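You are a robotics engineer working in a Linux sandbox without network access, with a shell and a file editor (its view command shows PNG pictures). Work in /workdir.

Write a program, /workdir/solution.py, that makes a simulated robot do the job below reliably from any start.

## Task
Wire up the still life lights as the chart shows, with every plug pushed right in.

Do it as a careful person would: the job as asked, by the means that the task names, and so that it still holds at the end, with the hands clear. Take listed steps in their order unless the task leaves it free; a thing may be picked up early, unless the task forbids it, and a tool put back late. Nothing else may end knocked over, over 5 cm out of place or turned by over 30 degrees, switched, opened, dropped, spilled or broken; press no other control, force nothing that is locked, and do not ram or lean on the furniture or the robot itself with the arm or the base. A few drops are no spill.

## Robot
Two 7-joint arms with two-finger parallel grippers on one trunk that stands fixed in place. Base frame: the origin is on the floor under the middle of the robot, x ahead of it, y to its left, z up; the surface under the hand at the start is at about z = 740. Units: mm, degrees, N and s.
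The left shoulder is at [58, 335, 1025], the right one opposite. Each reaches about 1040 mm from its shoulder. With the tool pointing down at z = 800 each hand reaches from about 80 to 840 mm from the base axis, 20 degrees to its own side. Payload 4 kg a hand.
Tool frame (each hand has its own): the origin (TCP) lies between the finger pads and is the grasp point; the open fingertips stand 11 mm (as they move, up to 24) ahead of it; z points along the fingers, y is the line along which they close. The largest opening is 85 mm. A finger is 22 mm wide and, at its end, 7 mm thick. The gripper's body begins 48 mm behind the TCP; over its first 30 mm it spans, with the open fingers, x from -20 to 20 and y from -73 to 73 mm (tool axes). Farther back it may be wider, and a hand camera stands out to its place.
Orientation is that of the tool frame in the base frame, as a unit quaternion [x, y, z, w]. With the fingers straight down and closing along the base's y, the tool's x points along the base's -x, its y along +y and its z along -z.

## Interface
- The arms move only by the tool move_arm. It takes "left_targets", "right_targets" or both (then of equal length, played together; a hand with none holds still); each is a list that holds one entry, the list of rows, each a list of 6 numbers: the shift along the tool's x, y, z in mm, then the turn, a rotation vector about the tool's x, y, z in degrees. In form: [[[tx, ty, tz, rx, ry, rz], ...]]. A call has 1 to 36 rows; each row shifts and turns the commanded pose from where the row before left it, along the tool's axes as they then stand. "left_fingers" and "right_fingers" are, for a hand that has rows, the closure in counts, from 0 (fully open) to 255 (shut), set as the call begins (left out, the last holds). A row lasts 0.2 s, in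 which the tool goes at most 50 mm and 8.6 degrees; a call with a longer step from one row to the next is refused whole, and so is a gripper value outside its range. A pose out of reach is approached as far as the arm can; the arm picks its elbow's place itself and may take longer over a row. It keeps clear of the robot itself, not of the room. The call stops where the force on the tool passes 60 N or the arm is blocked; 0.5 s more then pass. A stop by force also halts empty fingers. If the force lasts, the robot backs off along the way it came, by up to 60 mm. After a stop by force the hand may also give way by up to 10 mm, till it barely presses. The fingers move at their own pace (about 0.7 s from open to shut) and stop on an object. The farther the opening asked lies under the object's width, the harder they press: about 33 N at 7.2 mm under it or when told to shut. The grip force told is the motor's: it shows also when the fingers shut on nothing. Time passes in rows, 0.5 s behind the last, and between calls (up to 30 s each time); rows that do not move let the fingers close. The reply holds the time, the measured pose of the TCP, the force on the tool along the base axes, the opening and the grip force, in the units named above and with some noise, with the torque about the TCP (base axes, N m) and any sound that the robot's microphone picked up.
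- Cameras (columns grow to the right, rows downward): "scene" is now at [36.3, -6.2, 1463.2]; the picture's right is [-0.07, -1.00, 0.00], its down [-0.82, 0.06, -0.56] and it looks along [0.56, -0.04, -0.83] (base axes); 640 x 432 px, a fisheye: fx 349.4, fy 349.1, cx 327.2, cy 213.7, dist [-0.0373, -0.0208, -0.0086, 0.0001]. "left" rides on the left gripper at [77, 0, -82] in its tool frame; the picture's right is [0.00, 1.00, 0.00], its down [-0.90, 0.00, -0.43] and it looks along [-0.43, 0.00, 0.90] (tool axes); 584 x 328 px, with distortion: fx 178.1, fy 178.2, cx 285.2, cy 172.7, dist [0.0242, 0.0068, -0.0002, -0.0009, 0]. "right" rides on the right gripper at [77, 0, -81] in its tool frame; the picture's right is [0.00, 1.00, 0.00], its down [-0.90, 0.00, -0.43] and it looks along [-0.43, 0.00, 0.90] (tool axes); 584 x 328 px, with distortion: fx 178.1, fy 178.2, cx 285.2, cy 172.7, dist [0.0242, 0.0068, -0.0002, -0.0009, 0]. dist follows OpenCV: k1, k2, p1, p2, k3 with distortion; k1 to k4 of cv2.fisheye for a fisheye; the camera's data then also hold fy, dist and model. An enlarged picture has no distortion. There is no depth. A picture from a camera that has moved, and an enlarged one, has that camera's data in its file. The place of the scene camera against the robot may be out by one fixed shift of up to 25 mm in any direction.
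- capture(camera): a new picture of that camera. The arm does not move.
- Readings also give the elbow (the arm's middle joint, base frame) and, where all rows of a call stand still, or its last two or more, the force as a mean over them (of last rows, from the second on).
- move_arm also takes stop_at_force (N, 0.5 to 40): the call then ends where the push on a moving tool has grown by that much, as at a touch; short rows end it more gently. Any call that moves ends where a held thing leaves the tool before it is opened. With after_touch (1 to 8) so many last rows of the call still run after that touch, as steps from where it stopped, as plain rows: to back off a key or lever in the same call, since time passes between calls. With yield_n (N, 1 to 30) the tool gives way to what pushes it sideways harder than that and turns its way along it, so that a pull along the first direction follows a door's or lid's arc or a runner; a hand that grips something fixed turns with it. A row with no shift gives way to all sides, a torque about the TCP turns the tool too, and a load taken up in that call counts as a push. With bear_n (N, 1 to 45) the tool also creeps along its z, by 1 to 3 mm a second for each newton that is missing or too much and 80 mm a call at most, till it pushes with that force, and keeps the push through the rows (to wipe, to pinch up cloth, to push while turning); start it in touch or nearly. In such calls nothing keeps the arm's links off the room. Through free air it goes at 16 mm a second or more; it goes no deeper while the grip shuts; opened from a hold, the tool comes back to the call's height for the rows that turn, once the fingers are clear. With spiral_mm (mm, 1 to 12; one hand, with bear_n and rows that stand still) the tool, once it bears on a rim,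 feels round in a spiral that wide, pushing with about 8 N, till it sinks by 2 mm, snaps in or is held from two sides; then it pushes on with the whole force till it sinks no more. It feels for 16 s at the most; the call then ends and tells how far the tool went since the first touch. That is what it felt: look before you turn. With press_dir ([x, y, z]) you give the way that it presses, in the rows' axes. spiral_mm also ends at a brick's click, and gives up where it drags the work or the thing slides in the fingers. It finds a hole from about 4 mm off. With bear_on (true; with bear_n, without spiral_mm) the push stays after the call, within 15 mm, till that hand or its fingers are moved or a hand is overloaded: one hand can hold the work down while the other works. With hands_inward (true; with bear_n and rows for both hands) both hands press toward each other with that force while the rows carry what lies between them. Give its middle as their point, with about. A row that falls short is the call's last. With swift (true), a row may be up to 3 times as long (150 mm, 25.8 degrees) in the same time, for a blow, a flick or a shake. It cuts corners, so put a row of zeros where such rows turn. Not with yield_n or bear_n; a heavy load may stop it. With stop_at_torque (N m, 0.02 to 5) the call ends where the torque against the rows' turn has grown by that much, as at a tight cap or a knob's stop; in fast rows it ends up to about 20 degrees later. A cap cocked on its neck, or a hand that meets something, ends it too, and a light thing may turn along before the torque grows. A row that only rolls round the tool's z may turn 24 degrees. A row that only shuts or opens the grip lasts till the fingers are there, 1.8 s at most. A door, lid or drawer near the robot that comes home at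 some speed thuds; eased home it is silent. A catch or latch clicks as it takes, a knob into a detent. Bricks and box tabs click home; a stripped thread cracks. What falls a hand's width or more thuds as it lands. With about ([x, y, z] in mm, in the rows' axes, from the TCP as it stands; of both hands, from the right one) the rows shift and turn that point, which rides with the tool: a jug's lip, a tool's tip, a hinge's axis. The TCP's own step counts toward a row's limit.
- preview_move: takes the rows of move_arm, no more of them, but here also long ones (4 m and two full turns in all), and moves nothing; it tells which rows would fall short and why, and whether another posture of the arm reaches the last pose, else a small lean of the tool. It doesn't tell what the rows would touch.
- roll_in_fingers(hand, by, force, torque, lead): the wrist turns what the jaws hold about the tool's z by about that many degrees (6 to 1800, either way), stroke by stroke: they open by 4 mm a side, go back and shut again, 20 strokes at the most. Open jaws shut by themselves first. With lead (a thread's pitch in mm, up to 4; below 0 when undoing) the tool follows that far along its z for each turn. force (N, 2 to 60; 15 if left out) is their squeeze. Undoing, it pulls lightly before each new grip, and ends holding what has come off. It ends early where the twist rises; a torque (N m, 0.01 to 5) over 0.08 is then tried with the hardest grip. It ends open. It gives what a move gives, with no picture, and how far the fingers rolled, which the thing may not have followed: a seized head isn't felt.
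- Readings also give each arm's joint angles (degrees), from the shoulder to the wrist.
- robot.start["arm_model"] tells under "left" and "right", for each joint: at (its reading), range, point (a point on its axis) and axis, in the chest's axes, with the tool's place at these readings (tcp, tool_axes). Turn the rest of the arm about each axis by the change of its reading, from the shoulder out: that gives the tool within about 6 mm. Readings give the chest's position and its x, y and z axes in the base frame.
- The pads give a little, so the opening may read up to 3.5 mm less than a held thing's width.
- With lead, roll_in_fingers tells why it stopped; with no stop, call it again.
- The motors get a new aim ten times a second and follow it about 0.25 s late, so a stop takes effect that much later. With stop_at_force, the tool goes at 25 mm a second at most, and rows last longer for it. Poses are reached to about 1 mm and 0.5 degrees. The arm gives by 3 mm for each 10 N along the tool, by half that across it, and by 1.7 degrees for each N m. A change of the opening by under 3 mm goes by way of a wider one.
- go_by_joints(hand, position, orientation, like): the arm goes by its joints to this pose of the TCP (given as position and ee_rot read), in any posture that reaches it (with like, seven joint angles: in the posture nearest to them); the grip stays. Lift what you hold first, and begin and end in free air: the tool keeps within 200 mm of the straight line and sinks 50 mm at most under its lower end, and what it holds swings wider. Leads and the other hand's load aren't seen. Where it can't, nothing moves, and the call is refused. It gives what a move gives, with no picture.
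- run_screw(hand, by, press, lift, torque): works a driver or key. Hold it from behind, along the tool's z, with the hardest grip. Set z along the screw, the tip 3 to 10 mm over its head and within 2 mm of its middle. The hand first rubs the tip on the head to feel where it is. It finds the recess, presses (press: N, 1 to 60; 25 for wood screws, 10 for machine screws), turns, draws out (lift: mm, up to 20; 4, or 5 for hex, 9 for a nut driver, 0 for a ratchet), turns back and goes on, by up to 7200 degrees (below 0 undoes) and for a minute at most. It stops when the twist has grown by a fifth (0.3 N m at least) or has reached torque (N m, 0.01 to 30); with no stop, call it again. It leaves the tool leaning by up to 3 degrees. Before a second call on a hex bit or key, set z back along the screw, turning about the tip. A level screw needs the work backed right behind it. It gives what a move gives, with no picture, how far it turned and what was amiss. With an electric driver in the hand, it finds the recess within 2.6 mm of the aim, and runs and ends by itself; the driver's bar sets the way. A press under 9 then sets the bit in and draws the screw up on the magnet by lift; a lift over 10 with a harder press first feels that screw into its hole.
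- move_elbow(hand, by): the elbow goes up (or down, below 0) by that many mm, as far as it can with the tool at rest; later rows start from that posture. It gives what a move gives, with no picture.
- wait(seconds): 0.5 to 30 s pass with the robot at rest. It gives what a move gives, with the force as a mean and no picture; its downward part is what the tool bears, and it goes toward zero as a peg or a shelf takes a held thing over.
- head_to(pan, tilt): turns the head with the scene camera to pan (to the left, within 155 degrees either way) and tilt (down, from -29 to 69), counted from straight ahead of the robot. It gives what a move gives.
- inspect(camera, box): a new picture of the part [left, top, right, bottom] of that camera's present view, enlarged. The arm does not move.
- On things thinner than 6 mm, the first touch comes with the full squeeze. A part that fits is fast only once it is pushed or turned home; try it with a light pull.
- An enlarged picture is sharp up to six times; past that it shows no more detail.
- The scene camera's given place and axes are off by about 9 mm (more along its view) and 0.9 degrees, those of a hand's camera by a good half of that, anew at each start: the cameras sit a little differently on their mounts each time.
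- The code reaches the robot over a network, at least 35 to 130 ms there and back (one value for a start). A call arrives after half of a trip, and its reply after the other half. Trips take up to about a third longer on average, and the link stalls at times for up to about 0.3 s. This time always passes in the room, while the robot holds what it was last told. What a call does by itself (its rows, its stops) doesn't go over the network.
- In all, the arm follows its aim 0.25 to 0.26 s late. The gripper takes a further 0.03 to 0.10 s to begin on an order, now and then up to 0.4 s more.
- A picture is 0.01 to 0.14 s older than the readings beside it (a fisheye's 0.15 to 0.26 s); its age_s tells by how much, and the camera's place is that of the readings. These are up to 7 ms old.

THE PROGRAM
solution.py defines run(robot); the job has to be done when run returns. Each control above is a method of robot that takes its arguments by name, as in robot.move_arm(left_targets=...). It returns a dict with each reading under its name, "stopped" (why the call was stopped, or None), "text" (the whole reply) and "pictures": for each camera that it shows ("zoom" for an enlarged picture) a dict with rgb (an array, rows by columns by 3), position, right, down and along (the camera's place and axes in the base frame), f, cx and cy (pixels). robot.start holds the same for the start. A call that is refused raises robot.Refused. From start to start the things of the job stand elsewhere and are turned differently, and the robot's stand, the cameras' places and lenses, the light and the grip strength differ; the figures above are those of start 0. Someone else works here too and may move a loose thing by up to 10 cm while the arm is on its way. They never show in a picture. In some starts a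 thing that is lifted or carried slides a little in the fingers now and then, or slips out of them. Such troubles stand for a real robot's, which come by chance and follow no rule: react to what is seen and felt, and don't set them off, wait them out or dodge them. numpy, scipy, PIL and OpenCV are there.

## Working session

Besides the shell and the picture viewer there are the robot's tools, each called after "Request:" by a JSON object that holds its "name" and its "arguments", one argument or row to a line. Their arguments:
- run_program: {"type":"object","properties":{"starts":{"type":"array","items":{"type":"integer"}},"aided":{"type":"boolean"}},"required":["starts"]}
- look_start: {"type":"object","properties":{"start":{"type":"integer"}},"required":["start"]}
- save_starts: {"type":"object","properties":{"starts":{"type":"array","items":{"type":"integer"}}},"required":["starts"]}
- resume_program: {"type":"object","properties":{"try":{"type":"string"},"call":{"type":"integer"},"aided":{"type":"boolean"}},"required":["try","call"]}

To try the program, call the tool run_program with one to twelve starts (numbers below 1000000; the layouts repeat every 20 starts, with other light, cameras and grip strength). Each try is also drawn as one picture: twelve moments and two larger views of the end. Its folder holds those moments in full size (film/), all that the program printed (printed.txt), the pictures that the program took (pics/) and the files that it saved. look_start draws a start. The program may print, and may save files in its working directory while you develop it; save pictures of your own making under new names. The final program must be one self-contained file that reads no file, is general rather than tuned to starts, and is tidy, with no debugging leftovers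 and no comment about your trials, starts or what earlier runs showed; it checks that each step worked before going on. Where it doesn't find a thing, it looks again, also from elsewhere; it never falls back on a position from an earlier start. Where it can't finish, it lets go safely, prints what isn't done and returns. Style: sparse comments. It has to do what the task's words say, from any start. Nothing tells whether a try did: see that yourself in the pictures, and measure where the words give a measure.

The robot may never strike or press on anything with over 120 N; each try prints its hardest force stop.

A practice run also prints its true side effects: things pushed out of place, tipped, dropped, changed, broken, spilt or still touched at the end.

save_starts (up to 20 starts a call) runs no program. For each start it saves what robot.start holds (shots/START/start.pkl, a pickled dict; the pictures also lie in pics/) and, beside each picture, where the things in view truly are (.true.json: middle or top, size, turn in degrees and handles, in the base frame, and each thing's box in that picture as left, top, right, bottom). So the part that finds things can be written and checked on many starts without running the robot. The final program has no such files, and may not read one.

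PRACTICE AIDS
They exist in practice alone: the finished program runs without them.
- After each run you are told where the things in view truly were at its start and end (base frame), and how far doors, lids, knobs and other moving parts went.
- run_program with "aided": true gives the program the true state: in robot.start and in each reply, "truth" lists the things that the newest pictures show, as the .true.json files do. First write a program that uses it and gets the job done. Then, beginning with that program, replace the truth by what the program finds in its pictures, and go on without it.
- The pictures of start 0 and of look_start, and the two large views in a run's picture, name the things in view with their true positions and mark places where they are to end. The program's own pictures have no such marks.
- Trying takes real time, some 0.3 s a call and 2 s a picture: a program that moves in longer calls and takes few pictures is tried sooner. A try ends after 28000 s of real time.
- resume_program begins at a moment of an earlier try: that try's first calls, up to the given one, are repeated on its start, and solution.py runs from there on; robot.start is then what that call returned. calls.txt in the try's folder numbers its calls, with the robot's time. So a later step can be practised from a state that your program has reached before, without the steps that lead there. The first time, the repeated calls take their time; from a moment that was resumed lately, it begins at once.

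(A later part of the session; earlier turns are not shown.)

```bash
cd /workdir && wc -l parts/*.py && cat parts/c_job.py
```

```text
  402 parts/a_vision.py
  275 parts/b_hand.py
  712 parts/c_job.py
    8 parts/x_chart.py
   43 parts/x_fault.py
   15 parts/x_high.py
   19 parts/x_land.py
   42 parts/x_lift.py
    9 parts/x_mid.py
   37 parts/z_dev.py
 1562 total


# ---------------------------------------------------------------- the table

APRON, HALF_TABLE = 270, 675  # the free table in front of the row of devices, and to either side of its middle
LANE = 130  # how far in front of the row the leads are carried
HEAD_POSES = [(0, 55), (0, 47), (15, 52), (-15, 52), (0, 62)]


class Bench:
    """What the scene camera tells: where the devices stand and where the loose leads lie."""

    def __init__(self, link):
        self.link = link
        self.devices = [Device("dimmer", "grey", 210, 100, 75, {"IN": 75, "1": 25, "2": -25, "3": -75}),
                        Device("battery", "grey", 100, 100, 85, {"OUT": 0}),
                        *(Device(f"{c} spotlight", c, 64, 100, 85, {c.upper(): 0}) for c in ("red", "blue", "cream"))]
        self.dimmer = self.devices[0]
        self.owner = {socket: device for device in self.devices for socket in device.sockets}
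        self.seated = set()
        self.shift, self.trued = np.zeros(3), False
        self.overview = self.table = self.allowed = None

    @property
    def origin(self):
        """The middle of the row's front, on the table."""
        return np.array([np.median([d.face[0] for d in self.devices]), self.dimmer.face[1], TABLE_Z])

    def lane(self, y):
        return np.array([self.origin[0] - LANE, y, TABLE_Z])

    def socket(self, name):
        return self.owner[name].socket(name)

    def true_up(self, dimmer):
        """Takes over the dimmer's place as a hand measured it, and with it the scene camera's error."""
        if not self.trued:
            self.shift, self.trued = dimmer.face - self.dimmer.face, True
            for device in self.devices:
                device.face = device.face + self.shift
        self.dimmer.face, self.dimmer.yaw = dimmer.face, dimmer.yaw

    def turn_head(self, pan, tilt):
        self.link.call("head_to", pan=pan, tilt=tilt)
        self.overview = View(self.link.picture("scene"))
        self.overview.tone = table_tone(Plan([self.overview], (400, -450), (850, 450), TABLE_Z, 4).rgb)

    def zoom(self, corners):
        pixels = self.overview.pixel(np.array(corners) - self.shift)
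        box = np.clip([pixels.min(0), pixels.max(0)], 0, self.overview.rgb.shape[1::-1])
        picture = self.link.picture("scene", box.ravel())
        return View({**picture, "position": picture["position"] + self.shift}, tone=self.overview.tone)

    def locate_devices(self, plan, rim):
        """Finds the devices, or those that have left their measured places; tells whether all have a place."""
        free = plan.rgb.max(-1) > 0
        for device in self.devices:
            score, point, yaw = match_device(plan, device, range(-36, 37, 3), free, rim)
            stay = 0.0
            if self.trued:
                stay = match_device(plan, device, device.yaw + np.arange(-4, 5, 2), plan.within(device.face, 14), rim)[0]
            if score >= 0.5 and stay < 0.85 * score:
                note(*(["NOTE moved", device.name] if self.trued else []))
                device.face, device.yaw = at_height(point, SOCKET_Z) - FOOT_INSET * ahead(yaw), yaw
            elif device.face is None:
                return False
            free &= ~plan.within(device.face, device.width / 2 + 20)
        return True

    def find_devices(self):
        for pan, tilt in HEAD_POSES:
            self.turn_head(pan, tilt)
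            if self.locate_devices(Plan([self.overview], (350, -650), (950, 650), TABLE_Z, 3), 6):
                return
        raise Trouble("not all of the devices are in sight")

    def find_chart(self):
        for aside, half in ((60, 320), (0, 400), (180, 280), (-120, 280)):
            middle = self.origin + (250, aside, 165)
            chart = read_chart(self.zoom([middle + (0, y, z) for y in (-half, half) for z in (-150, 130)]), middle)
            note(f"chart {aside} {bool(chart)}")
            if chart:
                return chart
        return None

    def read_wiring(self):
        """The chart's leads, those of the right side and the inner ones first, each from its inner end."""
        chart = self.find_chart()
        if not chart:
            for pan, tilt in ((0, 35), (15, 40), (-15, 40)):
                self.turn_head(pan, tilt)
                if chart := self.find_chart():
                    break
            else:
                raise Trouble("the chart cannot be read")
            self.find_devices()
        place = {socket: self.socket(socket)[1] - self.origin[1] for socket in self.owner}
        ends = {colour: sorted(sockets, key=lambda s: abs(place[s])) for colour, sockets in chart.items()}
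        return dict(sorted(ends.items(), key=lambda item: (place[item[1][1]] > 0, abs(place[item[1][1]]))))

    def survey(self):
        middle = self.origin
        views = [self.zoom([middle + (x, y + side, 0) for x in (-310, 80) for side in (-240, 240)])
                 for y in (-50, 370, -470)]
        self.locate_devices(Plan(views, middle[:2] - (160, 520), middle[:2] + (120, 520), TABLE_Z, 2), 4)
        self.table = Plan(views, middle[:2] - (340, 700), middle[:2] + (80, 600), PLUG_Z, 1)
        self.allowed = self.open_table(self.table, views[0].origin)

    def open_table(self, plan, eye):
        """The part of a plan that is table, and that neither a device nor a seated plug hides from the eye."""
        hidden = np.zeros(plan.rgb.shape[:2], np.uint8)
        solids = [[d.face + u * ahead(d.yaw) + w * ahead(d.yaw + 90) + (z - 40) * UP for u in (0, d.depth + 30)
                   for w in (-d.width / 2 - 15, d.width / 2 + 15) for z in (0, 135)] for d in self.devices]
        solids += [[self.socket(s) + u * ahead(self.owner[s].yaw) + w * ahead(self.owner[s].yaw + 90)
                    for u in (0, -38) for w in (-12, 12)] for s in self.seated]
        for corners in solids:
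            rays = np.array(corners) - eye
            flat = eye + rays * ((plan.low[2] - eye[2]) / rays[:, 2:])
            outline = ((flat - plan.low)[:, 1::-1] / plan.step).astype(np.int32)
            cv2.fillConvexPoly(hidden, cv2.convexHull(outline), 1)
        x, y, _ = np.moveaxis(plan.points - self.origin, -1, 0)
        return (hidden == 0) & (x > -APRON) & (np.abs(y) < HALF_TABLE + 15)

    def loose_plugs(self, colour):
        return [p for p in find_plugs(self.table, colour, self.allowed, 2) if p.score > 0.85]

    def stretches(self, colour, near):
        """Pieces of a lead's cable by which it could be taken, the nearest to a point first."""
        plan = self.table
        room, allowed = plan.room(colour, self.allowed), self.allowed.copy()
        bodies = (ndimage.gaussian_filter(plan.mask(colour), 3 / plan.step) > 0.75) & self.allowed
        if bodies.any():
            allowed &= ndimage.distance_transform_edt(~bodies) * plan.step > 25
        for least, reach in product((20, 10), (70, 100, 140, 200, 300, 500, 1500)):
            while found := find_stretch(plan, colour, allowed & (room > least) & plan.within(near, reach)):
                yield found
                allowed &= ~plan.within(found[0], 25)

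    def lead_area(self, colour, right, left):
        """The area of a lead that lies on the table between two lines."""
        x, y = self.table.points[..., 0] - self.origin[0], self.table.points[..., 1]
        zone = self.allowed & (y > right) & (y < left) & (x < -25)
        return (self.table.mask(colour)[zone] > 0.6).sum() * self.table.step ** 2

    def clearance(self, pose):
        """How far the gripper at this pose stays, sideways, from the devices and seated plugs that reach up to it."""
        points, least = pose.place(SHELL), np.inf
        for d in self.devices:
            u, w = (points - d.face) @ ahead(d.yaw), (points - d.face) @ ahead(d.yaw + 90)
            boxes = [(0, 0, d.width / 2, d.height)] + ([(25, 0, 48, 135)] if "spot" in d.name else [])
            boxes += [(-40, side, 8, 47) for name, side in d.sockets.items() if name in self.seated]
            for front, side, half, height in boxes:
                low = points[:, 2] < TABLE_Z + height + 4
                least = min(least, np.maximum(front - u, np.abs(w - side) - half)[low].min(initial=np.inf))
        return least

    def free_spots(self, colour, goal, hands):
        """Places for a plug that are clear of the other leads, the best first."""
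        room = self.table.room(colour, self.allowed)
        front = min(d.face[0] for d in self.devices if abs(d.face[1] - goal[1]) < 250 or d is self.dimmer)
        spots = np.array([(front - x, goal[1] + y, PLUG_Z) for x in range(80, 220, 10) for y in range(-400, 401, 10)])
        spots = spots[np.abs(spots[:, 1] - self.origin[1]) < HALF_TABLE - 80]
        clear = np.min([self.table.value(room, spots + (u, 0, 0)) for u in (-25, -10, 5, 20)], 0)
        cost = 15 * np.maximum(0, 26 - clear) + np.abs(spots[:, 1] - goal[1]) + 0.5 * np.abs(front - 95 - spots[:, 0])
        for hand in hands:
            cost += 20 * np.maximum(0, np.hypot(spots[:, 0] - 110, spots[:, 1] - hand.shoulder[1]) - 660)
        return spots[np.argsort(cost)]

    def free_lane(self, colour, hand):
        """The middle of the emptiest stretch of the lane on a hand's side."""
        room = np.minimum(self.table.room(colour, self.allowed), 50)
        stretch = np.array([(x, y, 0) for x in (-50, 0, 50) for y in range(-140, 141, 20)])
        middles = [self.lane(self.origin[1] + hand.side * y) for y in range(0, 481, 40)]
        return max(middles, key=lambda middle: self.table.value(room, middle + stretch).mean())


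def clutter(plan, plug, pose):
    """The area of leads where the fingertips would come down beside a plug."""
    u, w = np.mgrid[-14:15, -20:21]
    points = pose.place([0, 0, GRIP_DEPTH]) + u[..., None] * ahead(pose.yaw) + w[..., None] * ahead(pose.yaw + 90)
    own = np.abs((points - plug.centre) @ ahead(plug.yaw + 90)) < 11
    leads = np.max([plan.value(plan.mask(c), points) * ~(own & (c in (plug.colour, "black"))) for c in COLOURS], 0)
    return float((leads > 0.6).sum())


def grasp_pose(plug, skew=0):
    tilt = TILT + np.clip(plug.pitch * ahead(skew)[0], -12, 12)
    pose = pose_with([0, 0, GRIP_DEPTH], plug.centre - GRIP_BEHIND * ahead(plug.yaw + skew), plug.yaw + skew, tilt)
    lowest = pose.place([[11, 0, FINGER_REACH], [-11, 0, FINGER_REACH]])[:, 2].min()
    return pose.shifted(max(0, TABLE_Z + 1 - lowest) * UP)


def pinch_pose(point, yaw):
    return Pose(at_height(point, TABLE_Z + FINGER_REACH + 0.3), yaw, 0)


# ---------------------------------------------------------------- the job

class Job:
    def __init__(self, robot):
        self.link = Link(robot)
        self.hands = [Hand(self.link, name) for name in ("left", "right")]
        self.bench = Bench(self.link)
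        self.wiring, self.hold = {}, None
        self.brought, self.unchecked, self.doubted = set(), set(), set()
        self.set_aside, self.relaid, self.unplugged = Counter(), Counter(), Counter()
        self.misses = defaultdict(list)

    # -------- measuring

    def survey(self):
        for hand in self.hands:
            hand.park()
        self.bench.survey()

    def calibrate(self, hand):
        """Finds how the hand's camera sits on its mount, from the dimmer's sockets seen from several sides."""
        dimmer, sightings, misfit = replace(self.bench.dimmer), [], np.inf
        stands = [((-100, 0, 100), 0, 28), ((-70, -40, 65), 28, 15), ((-70, 40, 65), -28, 15),
                  ((-105, 0, 50), 0, 25), ((-55, 0, 115), 0, 5)]
        for (x, y, z), yaw, tilt in stands:
            point = dimmer.face + x * ahead(dimmer.yaw) + y * ahead(dimmer.yaw + 90) + z * UP
            hand.attempt(Pose(point, yaw, tilt), fingers=0, pause=3)
            view = hand.look(dimmer.face - 10 * UP, 330)
            if not sightings:
                dimmer = sight_front(view, dimmer, 50) or dimmer
            rings = find_rings(view, dimmer, dimmer.sockets, 12, 10)
            if len(rings) >= (2 if sightings else 3):
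                sightings.append((view.picture, rings))
                hand.fix, dimmer.face, dimmer.yaw, misfit = fit_mount(sightings, dimmer)
            elif not sightings:
                break
        note(f"  calib {len(sightings)} {hand.fix} {dimmer.face} {dimmer.yaw:.1f} {misfit:.2f}")
        if len(sightings) < 4 or misfit > 1.0:
            hand.fix = np.zeros(6)
            raise Trouble(f"the {hand.name} camera did not see the dimmer's sockets well")
        self.bench.true_up(dimmer)
        hand.calibrated = True

    def search(self, colour):
        """Looks for a lead's plugs with the hand cameras, along the row."""
        note(f"SEARCH {colour}")
        plugs = []
        for hand in self.hands:
            for aside in (480, 150):
                point = self.bench.lane(self.bench.origin[1] + hand.side * aside)
                hand.attempt(Pose(point + (-40, 0, 250), hand.bearing(point) + 5 * hand.side, 0), fingers=0, pause=3)
                view = hand.look(point, 620)
                plan = Plan([view], point[:2] - (180, 230), point[:2] + (200, 230), PLUG_Z, 1)
                allowed = self.bench.open_table(plan, view.origin) & (plan.points[..., 0] > point[0] - 120)
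                plugs += [plug for plug in find_plugs(plan, colour, allowed, 1)
                          if plug.score > 0.85 and all(gap(plug.centre, p.centre) > 12 for p in plugs)]
            hand.park()
        return sorted(plugs, key=lambda plug: -plug.score)

    def examine(self, hand, plug, skew):
        """Measures a plug from two stands above it."""
        views = []
        for offset, height, span, reach, turn in ((65, CARRY_Z, 190, 32, 60), (0, CARRY_Z - 25, 150, 18, 35)):
            pose = grasp_pose(plug, skew).at(height)
            stands = [pose.shifted(side * offset * ahead(pose.yaw + 90)) for side in (1, -1)]
            pose = min(stands, key=lambda p: max(hand.distance(p.point), 560) + 4 * max(0, 10 - hand.twist(p)))
            if self.bench.clearance(pose) < 10:
                pose = pose.at(CARRY_Z + 35)
            hand.attempt(pose, fingers=WIDE if skew % 180 else AJAR, pause=3)
            views.append(hand.look(plug.centre, span))
            plan = Plan(views[-1:], plug.centre[:2] - 80, plug.centre[:2] + 80, plug.centre[2], 0.75)
            found = [p for p in find_plugs(plan, plug.colour, plan.within(plug.centre, reach + 15), 0.5)
                     if p.score > 0.8 and gap(p.centre, plug.centre) < reach and abs(wrap(p.yaw - plug.yaw)) < turn]
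            if not found:
                raise Trouble(f"the {plug.colour} plug is not where it was seen")
            nearest = min(found, key=lambda p: gap(p.centre, plug.centre))
            plug, misfit = fit_plug(views, nearest, 0.3 if len(views) == 1 else 10)
< truncated lines 285-416 >
...e.socket(socket), device.yaw, 5, 4)
            if ring is not None:
                break
        else:
            raise Trouble(f"the {socket} socket is not in front of the plug")
        note(f"  ring off {view.hit(ring, SOCKET_Z) - device.socket(socket)}")
        device.pin(socket, view.hit(ring, SOCKET_Z), device.yaw)
        pose = hold.before(device, socket, 3)
        self.carry(pose, step=4, pause=3)
        hand.settle(pose, 0.7)
        if not self.push_home(device, socket):
            self.draw_back(device, 32)
            raise Trouble(f"the {hold.colour} plug did not snap into {socket}")
        self.bench.seated.add(socket)
        self.unchecked.add(socket)
        self.relaid[hold.colour] = 0
        self.let_go()

    def push_home(self, device, socket):
        hand, inward = self.hold.hand, ahead(device.yaw)
        flush = self.hold.before(device, socket, -PIN)
        for stroke in (PIN + 5.5, 2.5, 2.5, 2.5):
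            reply = hand.send(hand.rows([hand.pose.shifted(stroke * inward)], 2) + [STILL], stop_at_force=15)
            note(f"  push {hand.point - flush.point} force {hand.read('ft_force')}")
            if heard(reply, "snap"):
                return True
            if reply["stopped"] or (flush.point - hand.point) @ inward > 5:
                break
        return False

    def draw_back(self, device, distance):
        """Pulls the held plug back, briskly so that the device stays behind; tells whether it popped out."""
        earlier, self.link.popped = self.link.popped, False
        self.carry(self.hold.hand.pose.shifted(-distance * ahead(device.yaw)), step=16)
        popped, self.link.popped = self.link.popped, earlier
        return popped

    def grip_seated(self, hand, socket):
        if not self.still_filled(hand, socket):
            raise Trouble(f"the plug has come out of {socket}")
        hand.close_on(Hold(hand).before(self.bench.owner[socket], socket, 3 - PIN))
        if not 11 < hand.opening < 14.5:
            raise Trouble(f"the plug in {socket} is not squarely in the fingers")

    def press(self, socket):
        """Pushes a plug home that may have come loose."""
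        note(f"NOTE press {socket}")
        hand = self.nearest_hand(socket)
        self.grip_seated(hand, socket)
        hand.attempt(hand.pose.shifted(16 * ahead(self.bench.owner[socket].yaw)), step=2, stop_at_force=10)
        hand.release()
        self.doubted.remove(socket)

    def unplug(self, colour, socket):
        """Takes a lead's seated end out again, so that the whole lead can be lifted."""
        note(f"NOTE unplug {socket}")
        hand = self.nearest_hand(socket)
        self.unplugged[colour] += 1
        self.grip_seated(hand, socket)
        self.hold, seat = Hold(hand, colour, exact=False), hand.pose
        if not self.draw_back(self.bench.owner[socket], 28):
            hand.attempt(seat, step=2, stop_at_force=12)
            self.doubted.add(socket)
            self.let_go()
            raise Trouble(f"the {colour} plug did not come out of {socket}")
        self.vacate(socket)
        self.carry(hand.pose.at(CARRY_Z), stop_at_force=5, pause=0)

    def spread_out(self, colour, near):
        """Takes a loose lead by its cable and lays it out along the lane."""
        note(f"TUG {colour} near {near - self.bench.origin}")
        options = ((hand, pinch_pose(point, yaw + turn)) for point, yaw in self.bench.stretches(colour, near)
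                   for hand in sorted(self.hands, key=lambda h: h.distance(point)) for turn in (0, 180))
        for hand, pose in options:
            if (not self.missed(colour, pose.point) and self.bench.clearance(pose) > 10
                    and hand.twist(pose) < 180 and hand.reaches(pose.at(CARRY_Z), pose)):
                break
        else:
            raise Trouble(f"the {colour} lead cannot be taken anywhere")
        self.misses[colour].append(pose.point)
        hand.move(pose.at(CARRY_Z), fingers=AJAR, pause=3)
        view = hand.look(at_height(pose.point, TABLE_Z), 150)
        plan = Plan([view], pose.point[:2] - 50, pose.point[:2] + 50, TABLE_Z + 2, 0.75)
        found = find_stretch(plan, colour, plan.within(pose.point, 14))
        if not found:
            raise Trouble(f"the {colour} cable is not where it was seen")
        hand.close_on(pinch_pose(found[0], pose.yaw))
        if not 1.2 < hand.opening < 7:
            raise Trouble(f"the {colour} cable is not in the fingers")
        self.lift(Hold(hand, colour, least_opening=1.2))
        middle, outward = self.bench.free_lane(colour, hand), np.array([0, 130 * hand.side, 0])
        self.hoist((middle + outward)[1])
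        end = self.hold.pose(middle - outward, hand.bearing(middle - outward) + 8 * hand.side).at(CARRY_Z)
        self.carry(self.hold.hanging(middle, HANG_Z - 280, 0, 35), end, step=18, blend=3)
        self.set_down()

    # -------- deciding

    def open_sockets(self, colour):
        return [s for s in self.wiring[colour] if s not in self.bench.seated]

    def vacate(self, socket):
        for sockets in (self.bench.seated, self.unchecked, self.doubted):
            sockets.discard(socket)

    def nearest_hand(self, socket):
        return min(self.hands, key=lambda hand: hand.distance(self.bench.socket(socket)))

    def to_check(self, hand):
        return [socket for socket in self.unchecked if self.nearest_hand(socket) is hand]

    def missed(self, colour, point):
        return sum(gap(point, miss) < 20 for miss in self.misses[colour])

    def loose_plugs(self, colour):
        plugs = self.bench.loose_plugs(colour) or self.search(colour)
        note(f" {colour} plugs {[(p.centre[:2] - self.bench.origin[:2], round(p.yaw), round(p.score, 2)) for p in plugs]}")
        return [p for p in plugs if self.missed(colour, p.centre) < 2][:len(self.open_sockets(colour))]

    def best_grasp(self, plugs, hands, turn=0):
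        """The (hand, plug, skew) that promises the cleanest grasp, or None."""
        options = []
        for plug in plugs:
            for skew in (0, 15, -15, 30, -30):
                pose = grasp_pose(plug, turn + skew)
                crowd = clutter(self.bench.table, plug, pose)
                cost = 3 * abs(skew) + crowd + 300 * self.missed(plug.colour, plug.centre) - 100 * plug.score
                if crowd < 170 and self.bench.clearance(pose) > 6:
                    options += [(cost + 0.2 * hand.distance(pose.point), hand, plug, turn + skew) for hand in hands]
        for cost, hand, plug, skew in sorted(options, key=lambda option: option[0]):
            pose = grasp_pose(plug, skew)
            if hand.distance(pose.point) < 850 and hand.reaches(pose.at(CARRY_Z), pose):
                note(f" {hand.name} takes {plug.centre[:2] - self.bench.origin[:2]} skew {skew} cost {cost:.0f} crowd {clutter(self.bench.table, plug, pose)}")
                return hand, plug, skew
        return None

    def take(self, plugs, hands):
        """Picks up one of the plugs, with one of these hands if it can; tells whether there was a way.

        A plug that can only be taken from its pin's side is turned round and laid down again.
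        """
        grasp = (self.best_grasp(plugs, hands) or self.best_grasp(plugs, [h for h in self.hands if h not in hands])
                 or self.best_grasp(plugs, self.hands, 180))
        if grasp:
            self.pick(*grasp)
            if self.hold.turn:
                self.lay_aside(self.hold.hand.point)
        return bool(grasp)

    def take_whole(self, colour, hands):
        """Picks up a loose lead by a plug; where none can be taken, spreads the lead out instead."""
        plugs = self.loose_plugs(colour)
        if not self.take(plugs, hands):
            self.spread_out(colour, [*(p.centre for p in plugs), *self.misses[colour], self.bench.origin][0])
        return self.hold is not None

    def landing(self, hand, colour, *then):
        """Where this hand can set the lead's hanging end down near its outer socket, or None."""
        near, far = map(self.bench.socket, self.wiring[colour])
        hold, x = Hold(hand), min(self.bench.origin[0], far[0]) - 115
        for beyond in (20, -15, -50, -100):
            point = np.array([x, far[1] + np.sign(far[1] - near[1]) * beyond, TABLE_Z])
            if hand.reaches(hold.hanging(point), *hold.laying(point), *then):
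                return point
        return None

    def in_the_way(self, colour):
        """A loose lead of the other side that lies where this side's leads are to go."""
        middle = self.bench.origin[1]
        place = {c: [self.bench.socket(s)[1] - middle for s in sockets] for c, sockets in self.wiring.items()}
        ours = [c for c in place if (sum(place[c]) > 0) == (sum(place[colour]) > 0)]
        span = middle + np.array([place[c] for c in ours])
        for other in reversed(self.wiring):
            if other not in ours and len(self.open_sockets(other)) == 2 and self.set_aside[other] < 3:
                margin = 0 if self.set_aside[other] else 60
                if self.bench.lead_area(other, span.min() - margin, span.max() + margin) > 250:
                    return other
        return None

    def clear_away(self, colour):
        """Moves a loose lead to the free end of the table, beyond the row."""
        note(f"CLEAR {colour}")
        hand, origin = self.hands[1], self.bench.origin
        taken = any(self.bench.lead_area(c, origin[1] - 700, origin[1] - 480) > 500 for c in COLOURS if c != colour)
        spot = at_height(origin + (-80, -490 if taken else -625, 0), PLUG_Z)
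        spot[0] = max(spot[0], hand.shoulder[0] + 425)
        self.set_aside[colour] += 1
        if not self.take_whole(colour, [hand]):
            return
        if self.hold.hand is not hand:
            return self.lay_aside(origin, hand)
        self.swing_over(spot + (-30, 55, 0))
        self.carry(self.hold.pose(spot, hand.bearing(spot)).at(CARRY_Z), step=22, blend=3)
        self.lay_down(spot, hand.bearing(spot))

    def bring(self, colour):
        """Carries a whole lead to its sockets and plugs the held end in."""
        note(f"BRING {colour}")
        near = self.wiring[colour][0]
        device = self.bench.owner[near]
        landings = {hand: self.landing(hand, colour, *Hold(hand).plugging(device, near)) for hand in self.hands}
        able = [hand for hand in self.hands if landings[hand] is not None]
        if seated := [s for s in self.wiring[colour] if s in self.bench.seated]:
            self.unplug(colour, seated[0])
        elif not self.take_whole(colour, able):
            return
        hand = self.hold.hand
        landing = landings[hand] if hand in able else self.landing(hand, colour)
        note(f"  landing {landing} {hand in able}")
        if landing is not None:
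            self.swing_over(landing)
            self.brought.add(colour)
        if hand in able:
            self.carry(self.hold.lookout(device, near), step=22, blend=3)
            self.plug_in(near) if self.hold.exact else self.lay_aside(device.socket(near))
        else:
            self.lay_aside(device.socket(near), *able[:1])

    def connect(self, colour):
        """Plugs in one more end of a lead that lies near its sockets; tells whether one could be taken."""
        note(f"CONNECT {colour}")
        pairs = [(socket, plug) for plug in self.loose_plugs(colour) for socket in self.open_sockets(colour)]
        pairs.sort(key=lambda p: gap(self.bench.socket(p[0]), p[1].centre) + 200 * self.missed(colour, p[1].centre))
        for socket, plug in pairs:
            device = self.bench.owner[socket]
            able = [hand for hand in self.hands if hand.reaches(*Hold(hand).plugging(device, socket))]
            if not self.take([plug], able):
                continue
            if self.hold is None:
                return True
            if self.hold.hand in able and self.hold.exact:
                self.carry(self.hold.lookout(device, socket), step=25, pause=3)
                self.plug_in(socket)
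            else:
                self.lay_aside(device.socket(socket), *([] if self.hold.hand in able else able))
            return True
        return False

    def advance(self, colour):
        whole = len(self.open_sockets(colour)) == 2
        if whole and colour not in self.brought:
            other = self.in_the_way(colour)
            self.clear_away(other) if other else self.bring(colour)
        elif not self.connect(colour):
            if not whole and self.unplugged[colour] >= 3:
                raise Trouble(f"the {colour} lead's loose plug cannot be taken")
            self.bring(colour)

    def recover(self):
        """Sets down what is held and brings the hands up."""
        if self.hold:
            hand = self.hold.hand
            try:
                self.carry(hand.pose.at(max(CARRY_Z, hand.point[2])), stop_at_force=6)
                self.lay_aside(hand.point)
            except Trouble:
                if self.hold:
                    self.set_down()
        for hand in self.hands:
            if not hand.resting:
                hand.release()

    def open_steps(self):
        """What is still to be done, in its order, as (action, subject, number of tries)."""
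        if self.link.popped:
            self.link.popped = False
            self.doubted |= self.bench.seated
        return [(self.calibrate, hand, 5) for hand in self.hands if not hand.calibrated] or [
            *((self.advance, colour, 16) for colour in self.wiring if self.open_sockets(colour)),
            *((self.press, socket, 3) for socket in sorted(self.doubted)),
            *((self.recheck, hand, 4) for hand in self.hands if self.to_check(hand))]

    def work(self):
        for hand in self.hands:
            hand.fold()
        self.bench.find_devices()
        self.wiring = self.bench.read_wiring()
        note(self.wiring)
        tries = Counter()
        while step := next((step for step in self.open_steps() if tries[step] < step[2]), None):
            tries[step] += 1
            action, subject, _ = step
            try:
                self.survey()
                action(subject)
            except (Trouble, ValueError, cv2.error) as trouble:
                print(f"Looking again: {trouble}.")
                self.recover()
        for hand in self.hands:
            hand.park()

    def report(self):
        for colour, sockets in self.wiring.items():
            for socket in sockets:
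                if socket not in self.bench.seated:
                    print(f"Not done: the {colour} lead is not plugged into {socket}.")
                elif socket in self.doubted:
                    print(f"Not done: the {colour} plug may be loose in {socket}.")
        print(f"{len(self.bench.seated)} of {len(self.bench.owner)} plugs are in.")


def run(robot):
    job = Job(robot)
    try:
        job.work()
    except Trouble as trouble:
        print(f"Not done: {trouble}.")
    job.report()
```

```bash
cd /workdir && sed -n 280,420p parts/c_job.py
```

```text
        return plug

    def sight_socket(self, hand, socket):
        """Measures where a socket is by its ring, and which way it faces by its device's foot."""
        device = self.bench.owner[socket]
        view = hand.look(device.face - 20 * UP, device.width + 160)
        ring = find_ring(view, device.socket(socket), device.yaw, 16, 12)
        if ring is None and (moved := sight_front(view, device, 45)):
            note("NOTE ring by outline")
            ring = find_ring(view, moved.socket(socket), moved.yaw, 10, 10)
        if ring is None:
            raise Trouble(f"the {socket} socket is not where it was seen")
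        place = view.hit(ring, SOCKET_Z)
        note(f"  {socket} off {place - device.socket(socket)} yaw {device.yaw:.1f}")
        device.pin(socket, place, device.yaw)
        front = sight_front(view, device, 3 + abs(device.sockets[socket]) / 15)
        if front:
            device.pin(socket, place, front.yaw)
        note(f"  yaw {device.yaw:.1f} {bool(front)}")

    def still_filled(self, hand, socket):
        """Looks at a socket that was filled; it is empty again if its ring shows."""
        device = self.bench.owner[socket]
        hand.move(Hold(hand).lookout(device, socket).shifted(15 * UP), fingers=AJAR, pause=3)
        view = hand.look(device.face - 20 * UP, device.width + 160)
        self.unchecked.discard(socket)
        if find_ring(view, device.socket(socket), device.yaw, 16, 12, least=0.78) is None:
            return True
        note(f"NOTE {socket} is empty")
        self.vacate(socket)
        return False

    def recheck(self, hand):
        for socket in sorted(self.to_check(hand), key=lambda s: -hand.side * self.bench.socket(s)[1]):
            self.still_filled(hand, socket)

    # -------- handling

    def pick(self, hand, plug, skew):
        self.misses[plug.colour].append(plug.centre)
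        plug = self.examine(hand, plug, skew)
        pose = grasp_pose(plug, skew)
        if self.bench.clearance(pose) < 2:
            raise Trouble(f"the {plug.colour} plug lies too near a device")
        hand.close_on(pose)
        if not 11 < hand.opening < 14.5:
            raise Trouble(f"the {plug.colour} plug is not squarely in the fingers")
        centre = (plug.centre - hand.point) @ hand.axes * [1, 0, 1]
        exact = plug.pitch == 0 or abs(plug.pitch) < 25 and self.relaid[plug.colour] % 2 == 1
        tilt = np.clip(hand.pose.tilt - plug.pitch * ahead(skew)[0], -10, 35)
        self.lift(Hold(hand, plug.colour, centre, tilt, 180 * round(skew / 180), exact))

    def lift(self, hold):
        """Raises what the fingers have closed on, and puts it back if it is caught."""
        hand, low = hold.hand, hold.hand.pose
        hand.move(low.shifted(12 * UP), step=6, pause=0)
        if hand.attempt(low.at(CARRY_Z), stop_at_force=5, pause=0)["stopped"] or hand.opening < hold.least_opening:
            hand.attempt(low.shifted(4 * UP), step=20)
            raise Trouble(f"the {hold.colour} lead did not come up freely")
        self.hold = hold
        self.misses[hold.colour].clear()

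    def carry(self, *poses, **options):
        hold = self.hold
        try:
            hold.hand.move(*poses, **options)
        finally:
            if hold.hand.opening < 1:
                self.hold = None
        if hold.hand.opening < hold.least_opening:
            raise Trouble(f"the {hold.colour} lead slipped in the fingers")

    def hoist(self, y):
        """Lifts the held lead clear of the table and carries it along the lane."""
        hold, start = self.hold, self.bench.lane(self.hold.hand.point[1])
        self.brought.discard(hold.colour)
        self.carry(hold.hanging(start, TABLE_Z + 250, tilt=25), hold.hanging(start, HANG_Z - 90),
                   step=24, blend=3, pause=3)
        tops = [hold.hanging(start, HANG_Z + extra) for extra in (130, 70, 0)]  # high, so a hooked lead slides off
        self.carry(next(filter(hold.hand.reaches, tops), tops[-1]), step=24, blend=SWING_ROWS)
        self.carry(hold.hanging(self.bench.lane(y)), step=40, blend=SWING_ROWS)

    def swing_over(self, landing):
        self.hoist(landing[1])
        self.carry(*self.hold.laying(landing), step=18, blend=3, pause=0)

    def lay_down(self, spot, yaw=0):
        hand, pose = self.hold.hand, self.hold.pose(spot, yaw)
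        self.carry(pose.at(CARRY_Z), pose.shifted(45 * UP), step=25, pause=0)
        hand.attempt(pose.shifted(0.5 * UP), step=5, stop_at_force=3)
        self.let_go()

    def lay_aside(self, goal, *other_hands):
        """Lays the held plug on a free place near the goal, to be taken up anew."""
        hold = self.hold
        holds = [hold, *map(Hold, other_hands)]
        spots = self.bench.free_spots(hold.colour, goal, [h.hand for h in holds])[::8]
        for spot in [spot for spot in spots if self.bench.clearance(hold.pose(spot, 0)) > 5][:20]:
            if all(h.hand.reaches(h.pose(spot, 0).at(CARRY_Z), h.pose(spot, 0)) for h in holds):
                note(f"  aside at {spot - self.bench.origin}")
                self.relaid[hold.colour] += 1
                return self.lay_down(spot)
        raise Trouble("there is no free place on the table")

    def set_down(self):
        """Lowers whatever is held onto the lane, by touch."""
        hand = self.hold.hand
        pose = replace(hand.pose, point=self.bench.lane(hand.point[1]), tilt=TILT)
        hand.attempt(pose.at(CARRY_Z), stop_at_force=4)
        hand.attempt(hand.pose.at(TABLE_Z + 35), stop_at_force=4)
        self.let_go()

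    def let_go(self):
        hand, self.hold = self.hold.hand, None
        hand.release()

    def plug_in(self, socket):
        hold, hand, device = self.hold, self.hold.hand, self.bench.owner[socket]
        self.sight_socket(hand, socket)
        pose = hold.before(device, socket, 14)
        self.carry(pose.shifted(-6 * ahead(device.yaw) + 55 * UP), step=20, pause=0)
        self.carry(pose, stop_at_force=5)
        for aside in (0, 2.5, -2.5):
            hand.settle(pose.shifted(aside * ahead(device.yaw + 90)), 1.0)
            view = hand.look(hand.pose.place(hold.centre) + 12 * ahead(device.yaw), 100)
            ring = find_ring(view, device.socket(socket), device.yaw, 5, 4)
            if ring is not None:
                break
        else:
            raise Trouble(f"the {socket} socket is not in front of the plug")
        note(f"  ring off {view.hit(ring, SOCKET_Z) - device.socket(socket)}")
        device.pin(socket, view.hit(ring, SOCKET_Z), device.yaw)
        pose = hold.before(device, socket, 3)
        self.carry(pose, step=4, pause=3)
        hand.settle(pose, 0.7)
        if not self.push_home(device, socket):
            self.draw_back(device, 32)
            raise Trouble(f"the {hold.colour} plug did not snap into {socket}")
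        self.bench.seated.add(socket)
        self.unchecked.add(socket)
        self.relaid[hold.colour] = 0
```

```bash
cd /workdir && cat parts/b_hand.py; cat mk.py; cat parts/z_dev.py; cat parts/x_fault.py
```

```text
# ---------------------------------------------------------------- arms

TILT = 10.0
CARRY_Z = TABLE_Z + 135
HANG_Z = TABLE_Z + 550
FINGER_REACH = 24.0
GRIP_DEPTH = 20.5
GRIP_BEHIND = 4.0
AJAR, WIDE, SHUT = 180, 150, 255
SWING_ROWS = 7  # one swing of a hanging lead
STILL = [0.0] * 6


class Trouble(Exception):
    """A step did not go as meant; the job looks again and goes on."""


def heard(reply, sound):
    return any(line.startswith("heard") and sound in line for line in reply["text"].splitlines())


class Link:
    """The robot with its latest readings, and whether a plug was heard to pop out."""

    def __init__(self, robot):
        self.robot, self.readings, self.popped = robot, dict(robot.start), False

    def call(self, control, **arguments):
        try:
            reply = getattr(self.robot, control)(**arguments)
        except self.robot.Refused as refusal:
            raise Trouble(f"{control} was refused: {refusal}")
        self.readings.update(reply)
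        self.popped |= heard(reply, "pop")
        return reply

    def picture(self, camera, box=None):
        if box is None:
            return self.call("capture", camera=camera)["pictures"][camera]
        return self.call("inspect", camera=camera, box=[int(round(c)) for c in box])["pictures"]["zoom"]


@dataclass(eq=False)
class Pose:
    """A tool pose: fingers down, leaning forward by tilt, with the camera on the side away from yaw."""
    point: np.ndarray
    yaw: float = 0.0
    tilt: float = TILT

    @property
    def axes(self):
        return Rotation.from_euler("yz", [180 - self.tilt, self.yaw], degrees=True).as_matrix()

    def shifted(self, by):
        return replace(self, point=self.point + by)

    def at(self, z):
        return replace(self, point=at_height(self.point, z))

    def place(self, local):
        return self.point + np.asarray(local) @ self.axes.T


def pose_with(local, point, yaw, tilt=TILT):
    """The pose that brings a point of the tool frame to a point in the room."""
    pose = Pose(np.zeros(3), yaw, tilt)
    return pose.shifted(point - pose.place(local))


def gripper_shell():
    slices = [(24, -11, 11, 22), (12, -11, 11, 25), (0, -11, 11, 29), (-15, -20, 20, 40), (-30, -20, 20, 58),
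              (-48, -22, 22, 64), (-62, -30, 30, 64), (-78, -42, 42, 64), (-70, 40, 100, 46), (-110, -45, 100, 46)]
    return np.array([(x, y, z) for z, low, high, half in slices
                     for x in np.linspace(low, high, 5) for y in np.linspace(-half, half, 11)])


SHELL = gripper_shell()
RESTS = {"left": Pose(np.array([145.0, 498, 960]), 100, 0), "right": Pose(np.array([60.0, -560, 1000]), -125, 0)}


class Hand:
    def __init__(self, link, name):
        self.link, self.name = link, name
        self.side = 1 if name == "left" else -1
        self.shoulder = np.array([58.0, 335 * self.side, 1025])
        self.rest, self.ready = RESTS[name], Pose(np.array([340.0, 390 * self.side, 1010]), 45 * self.side, 0)
        self.fix, self.tone, self.calibrated = np.zeros(6), None, False
        self.lens = link.picture(name)
        view = View(self.lens)
        self.mount = self.axes.T @ (view.origin - self.point), self.axes.T @ view.axes

    def read(self, what):
        return np.array(self.link.readings[f"{self.name}_{what}"], float)

    @property
    def point(self):
        return self.read("position")

    @property
    def axes(self):
        return Rotation.from_quat(self.read("ee_rot")).as_matrix()

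    @property
    def opening(self):
        return float(self.read("gripper_width"))

    @property
    def pose(self):
        axes = self.axes
        yaw = np.degrees(np.arctan2(-axes[0, 1], axes[1, 1]))
        return Pose(self.point, yaw, np.degrees(np.arctan2(axes[:, 2] @ ahead(yaw), -axes[2, 2])))

    @property
    def resting(self):
        return np.linalg.norm(self.point - self.rest.point) < 30

    def distance(self, point):
        return gap(point, self.shoulder)

    def bearing(self, point):
        return np.degrees(np.arctan2(point[1] - self.shoulder[1], point[0] - self.shoulder[0]))

    def twist(self, pose):
        """How far the wrist is turned from its stop; below zero the elbow has to swing out."""
        return (self.side * (pose.yaw - self.bearing(pose.point)) + 60) % 360 - 60

    def allows(self, pose):
        return -35 <= self.twist(pose) <= 285

    def rows(self, poses, step, turn=6.5, blend=1):
        """Rows through the poses in straight lines; blend spreads each change of speed over that many rows."""
        marks = [np.array([*p.point, self.bearing(p.point) + self.side * self.twist(p), p.tilt])
                 for p in (self.pose, *poses)]
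        path = [marks[0]] * (blend - 1)
        for a, b in zip(marks, marks[1:]):
            count = int(max(np.linalg.norm(b[:3] - a[:3]) / step, np.linalg.norm(b[3:] - a[3:]) / turn)) + 1
            path += list(np.linspace(a, b, count + 1)[1:])
        path += [marks[-1]] * (blend - 1)
        point, axes, rows = self.point, self.axes, []
        for mark in np.lib.stride_tricks.sliding_window_view(np.array(path), blend, axis=0).mean(-1):
            pose = Pose(mark[:3], *mark[3:])
            roll = Rotation.from_matrix(axes.T @ pose.axes).as_rotvec(degrees=True)
            rows.append([float(v) for v in (*axes.T @ (pose.point - point), *roll)])
            point, axes = pose.point, pose.axes
        return rows

    def route(self, poses):
        return [self.ready, *poses] if self.resting else list(poses)

    def reaches(self, *poses):
        if not all(map(self.allows, poses)):
            return False
        try:
            reply = self.link.call("preview_move", **{f"{self.name}_targets": [self.rows(self.route(poses), 400, 90)]})
        except Trouble:
            return False
        return "short" not in reply["text"]

    def send(self, rows, fingers=None, **options):
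        if fingers is not None:
            options[f"{self.name}_fingers"] = fingers
        return self.link.call("move_arm", **{f"{self.name}_targets": [rows]}, **options)

    def attempt(self, *poses, step=44, blend=1, pause=2, **options):
        """Moves through the poses and returns the last reply, stopped or not."""
        rows = self.rows(self.route(poses), step, blend=blend) + [STILL] * pause
        for i in range(0, len(rows), 36):
            reply = self.send(rows[i:i + 36], **options)
            if reply["stopped"] or "out of reach" in reply["text"]:
                break
        return reply

    def move(self, *poses, **options):
        reply = self.attempt(*poses, **options)
        if reply["stopped"]:
            raise Trouble(f"the {self.name} hand was stopped on its way")
        if np.linalg.norm(self.point - poses[-1].point) > 25:
            raise Trouble(f"the {self.name} hand fell short of its goal")

    def settle(self, pose, tolerance):
        for _ in range(4):
            if np.linalg.norm(self.point - pose.point) < tolerance:
                return
            self.move(pose, pause=3)

    def grip(self, counts):
        self.send([STILL], fingers=counts)

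    def release(self):
        self.grip(AJAR)
        self.attempt(self.pose.at(max(CARRY_Z, self.point[2])), pause=0)

    def close_on(self, pose):
        """Comes down to a pose, feeling for anything in the way, and shuts the fingers."""
        self.move(pose.at(self.point[2]), pose.shifted(45 * UP), pause=0)
        self.move(pose.shifted(14 * UP), stop_at_force=6)
        self.settle(pose.shifted(14 * UP), 1.0)
        self.attempt(pose, step=3, stop_at_force=4)
        if self.point[2] > pose.point[2] + 0.7 and self.read("ft_force")[2] < 2:
            self.attempt(pose, step=1, stop_at_force=4)
        self.grip(SHUT)
        note(f"  grasp off {self.point - pose.point} force {self.read('ft_force')} width {self.opening}")

    def fold(self):
        """Goes to rest by the joints, with the elbow up and the wrist unwound."""
        like = [-self.side * self.bearing(self.rest.point), -5, 0, 128, 0, 57, 180 - self.twist(self.rest)]
        try:
            self.link.call("go_by_joints", hand=self.name, like=[float(a) for a in like],
                           position=self.rest.point.tolist(),
                           orientation=Rotation.from_matrix(self.rest.axes).as_quat().tolist())
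        except Trouble:
            self.attempt(self.ready, self.rest)

    def park(self):
        if not self.resting:
            clear = self.pose.at(max(CARRY_Z + 40, self.point[2])).shifted(-35 * ahead(self.bearing(self.point)))
            self.attempt(clear, self.ready, pause=0)
            self.fold()

    def look(self, point, span):
        """An enlarged view that is about span mm wide at that point."""
        shift, turn = self.mount
        v = (point - self.point - self.axes @ shift) @ self.axes @ turn
        size = np.array(self.lens["rgb"].shape[1::-1])
        half = size / 2 * np.clip(span * self.lens["f"] / v[2] / size[0], 1 / 6, 1)
        middle = np.clip([self.lens["cx"], self.lens["cy"]] + self.lens["f"] * v[:2] / v[2], half, size - half)
        picture = self.link.picture(self.name, (*middle - half, *middle + half))
        if self.tone is None:
            self.tone = table_tone(picture["rgb"])
        view = View(picture, self.fix, self.tone)
        inner = self.opening / 2 - 2
        for side in (1, -1):
            view.blank(self.pose.place([(x, side * (inner + y), z) for x in (-13, 13)
                                        for y, z in ((0, 26), (18, 26), (0, -35), (45, -35))]))
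        return view


@dataclass(eq=False)
class Hold:
    """A plug or cable in a hand: its middle in the tool frame, and the tool's tilt and turn against it."""
    hand: Hand
    colour: str = ""
    centre: np.ndarray = field(default_factory=lambda: np.array([-GRIP_BEHIND, 0, GRIP_DEPTH]))
    tilt: float = TILT
    turn: float = 0.0
    exact: bool = True
    least_opening: float = 10.0

    def pose(self, centre, yaw):
        return pose_with(self.centre, centre, yaw + self.turn, self.tilt)

    def before(self, device, socket, distance):
        """The pose with the pin's tip that far in front of a socket."""
        return self.pose(device.socket(socket) - (distance + PIN + PLUG_HALF) * ahead(device.yaw), device.yaw)

    def lookout(self, device, socket):
        aside = 22 * (np.sign(device.sockets[socket]) or self.hand.side)
        return self.before(device, socket, 18).shifted(aside * ahead(device.yaw + 90)).at(CARRY_Z + 10)

    def plugging(self, device, socket):
        return [self.lookout(device, socket), self.before(device, socket, 14), self.before(device, socket, -PIN - 12)]

    def hanging(self, over, z=HANG_Z, back=0, tilt=70):
        """The pose in which the lead hangs over a point, or is drawn back from it toward the shoulder."""
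        yaw = self.hand.bearing(over)
        centre = at_height(over, z) + (36 - back) * ahead(yaw)
        tilt = min(tilt, np.interp(self.hand.distance(centre), (730, 880), (55, 70)))  # keeps the wrist bent
        return pose_with(self.centre, centre, yaw + 8 * self.hand.side, tilt)

    def laying(self, landing):
        """The poses that set the hanging plug down at a point and lay it flat, so that it cannot skid on its pin."""
        stages = (495, -25, 70), (455, 10, 70), (310, 120, 42), (250, 140, 30), (165, 142, 16)
        return [self.hanging(landing, TABLE_Z + height, back, tilt) for height, back, tilt in stages]
import sys,re
extra=[a for a in sys.argv[1:] if a.startswith('x_')]
parts=['a_vision','b_hand','c_job']+extra+([] if 'final' in sys.argv else ['z_dev'])
src=''.join(open(f'parts/{p}.py').read() for p in parts)
if 'final' in sys.argv:
    src=re.sub(r'(?m)^ *note\(.*\n','',src)
compile(src,'solution.py','exec'); open('solution.py','w').write(src)


# ---- development hooks
import builtins as _b, traceback as _tb, pickle as _pk
np.set_printoptions(precision=1, suppress=True, linewidth=200)
_log = open("log.txt", "w"); _rec = open("rec.pkl", "wb")
_state = {"calls": 0, "t": 0}
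def print(*a):
    if not a: return
    _b.print(f"[{_state['calls']} {_state['t']:.0f}s]", *a, file=_log, flush=True)
note = print
def _keep(n, k, r):
    r = dict(r); r["pictures"] = {c: {**p, "rgb": cv2.imencode(".jpg", p["rgb"], [cv2.IMWRITE_JPEG_QUALITY, 97, cv2.IMWRITE_JPEG_SAMPLING_FACTOR, cv2.IMWRITE_JPEG_SAMPLING_FACTOR_444])[1]} for c, p in r.get("pictures", {}).items()}
    _pk.dump((n, k, r), _rec); _rec.flush()
class _Spy:
    def __init__(s, r): s._r = r; s.start = r.start; s.Refused = r.Refused; _keep("start", {}, r.start)
    def __getattr__(s, n):
        def f(**k):
            try:
                r = getattr(s._r, n)(**k)
            except s.Refused as e:
                _state["calls"] += 1; _keep(n, k, {"refused": str(e)}); print("    > refused", n, str(e)[:120]); raise
            _keep(n, k, r)
            _state["calls"] += 1
            _state["t"] = r.get("time", _state["t"])
            if n != "preview_move":
                for l in r["text"].split("\n"):
                    if l.startswith(("heard", "stopped")) or "out of reach" in l: print("    >", l[:130])
            if r.get("truth"): _state["truth"] = r["truth"]
            return r
        return f
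_run = run
def run(robot):
    try:
        _run(_Spy(robot))
    except Exception:
        print(_tb.format_exc()); _b.print("CRASH")


# ---- fault injection (development only)
_F = Counter()
_loose = Bench.loose_plugs
def _blind(self, colour):
    plugs = _loose(self, colour)
    if colour == "white" and len(self.seated) == 1 and not _F["blind"]:
        _F["blind"] = 1; note("NOTE inject: scene blind"); return []
    return plugs
Bench.loose_plugs = _blind
_best = Job.best_grasp
def _nograsp(self, plugs, hands):
    if plugs and plugs[0].colour == "green" and len(self.bench.seated) == 3 and _F["nog"] < 2:
        _F["nog"] += 1; note("NOTE inject: no grasp"); return None
    if plugs and plugs[0].colour == "yellow" and len(self.bench.seated) == 6 and _F["noy"] < 2:
        _F["noy"] += 1; note("NOTE inject: no grasp"); return None
    return _best(self, plugs, hands)
Job.best_grasp = _nograsp
_carry = Job.carry
def _drop(self, *poses, **options):
    _carry(self, *poses, **options)
    if self.hold.colour == "black" and len(self.bench.seated) == 4 and not _F["drop"] and self.hold.hand.point[2] > 1150:
        _F["drop"] = 1; note("NOTE inject: drop")
        self.hold.hand.grip(AJAR); self.hold.hand.grip(SHUT)
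        _carry(self, self.hold.hand.pose)
Job.carry = _drop
_recheck = Job.recheck
def _pull(self, hand):
    if not _F["pull"]:
        _F["pull"] = 1
        for socket, out in (("RED", 30), ("2", 11)):
            hand = self.nearest_hand(socket); device = self.bench.owner[socket]
            note(f"NOTE inject: pull {socket} by {out}")
            self.grip_seated(hand, socket)
            start = hand.pose
            hand.attempt(start.shifted(-out * ahead(device.yaw)), step=16)
            note("  pull", hand.point - start.point, hand.read("ft_force"))
            if out < 20: hand.attempt(start.shifted(-4 * ahead(device.yaw)), step=2); note("  pull", hand.point - start.point, hand.read("ft_force"))
            hand.release(); hand.park()
        return
    _recheck(self, hand)
Job.recheck = _pull
```

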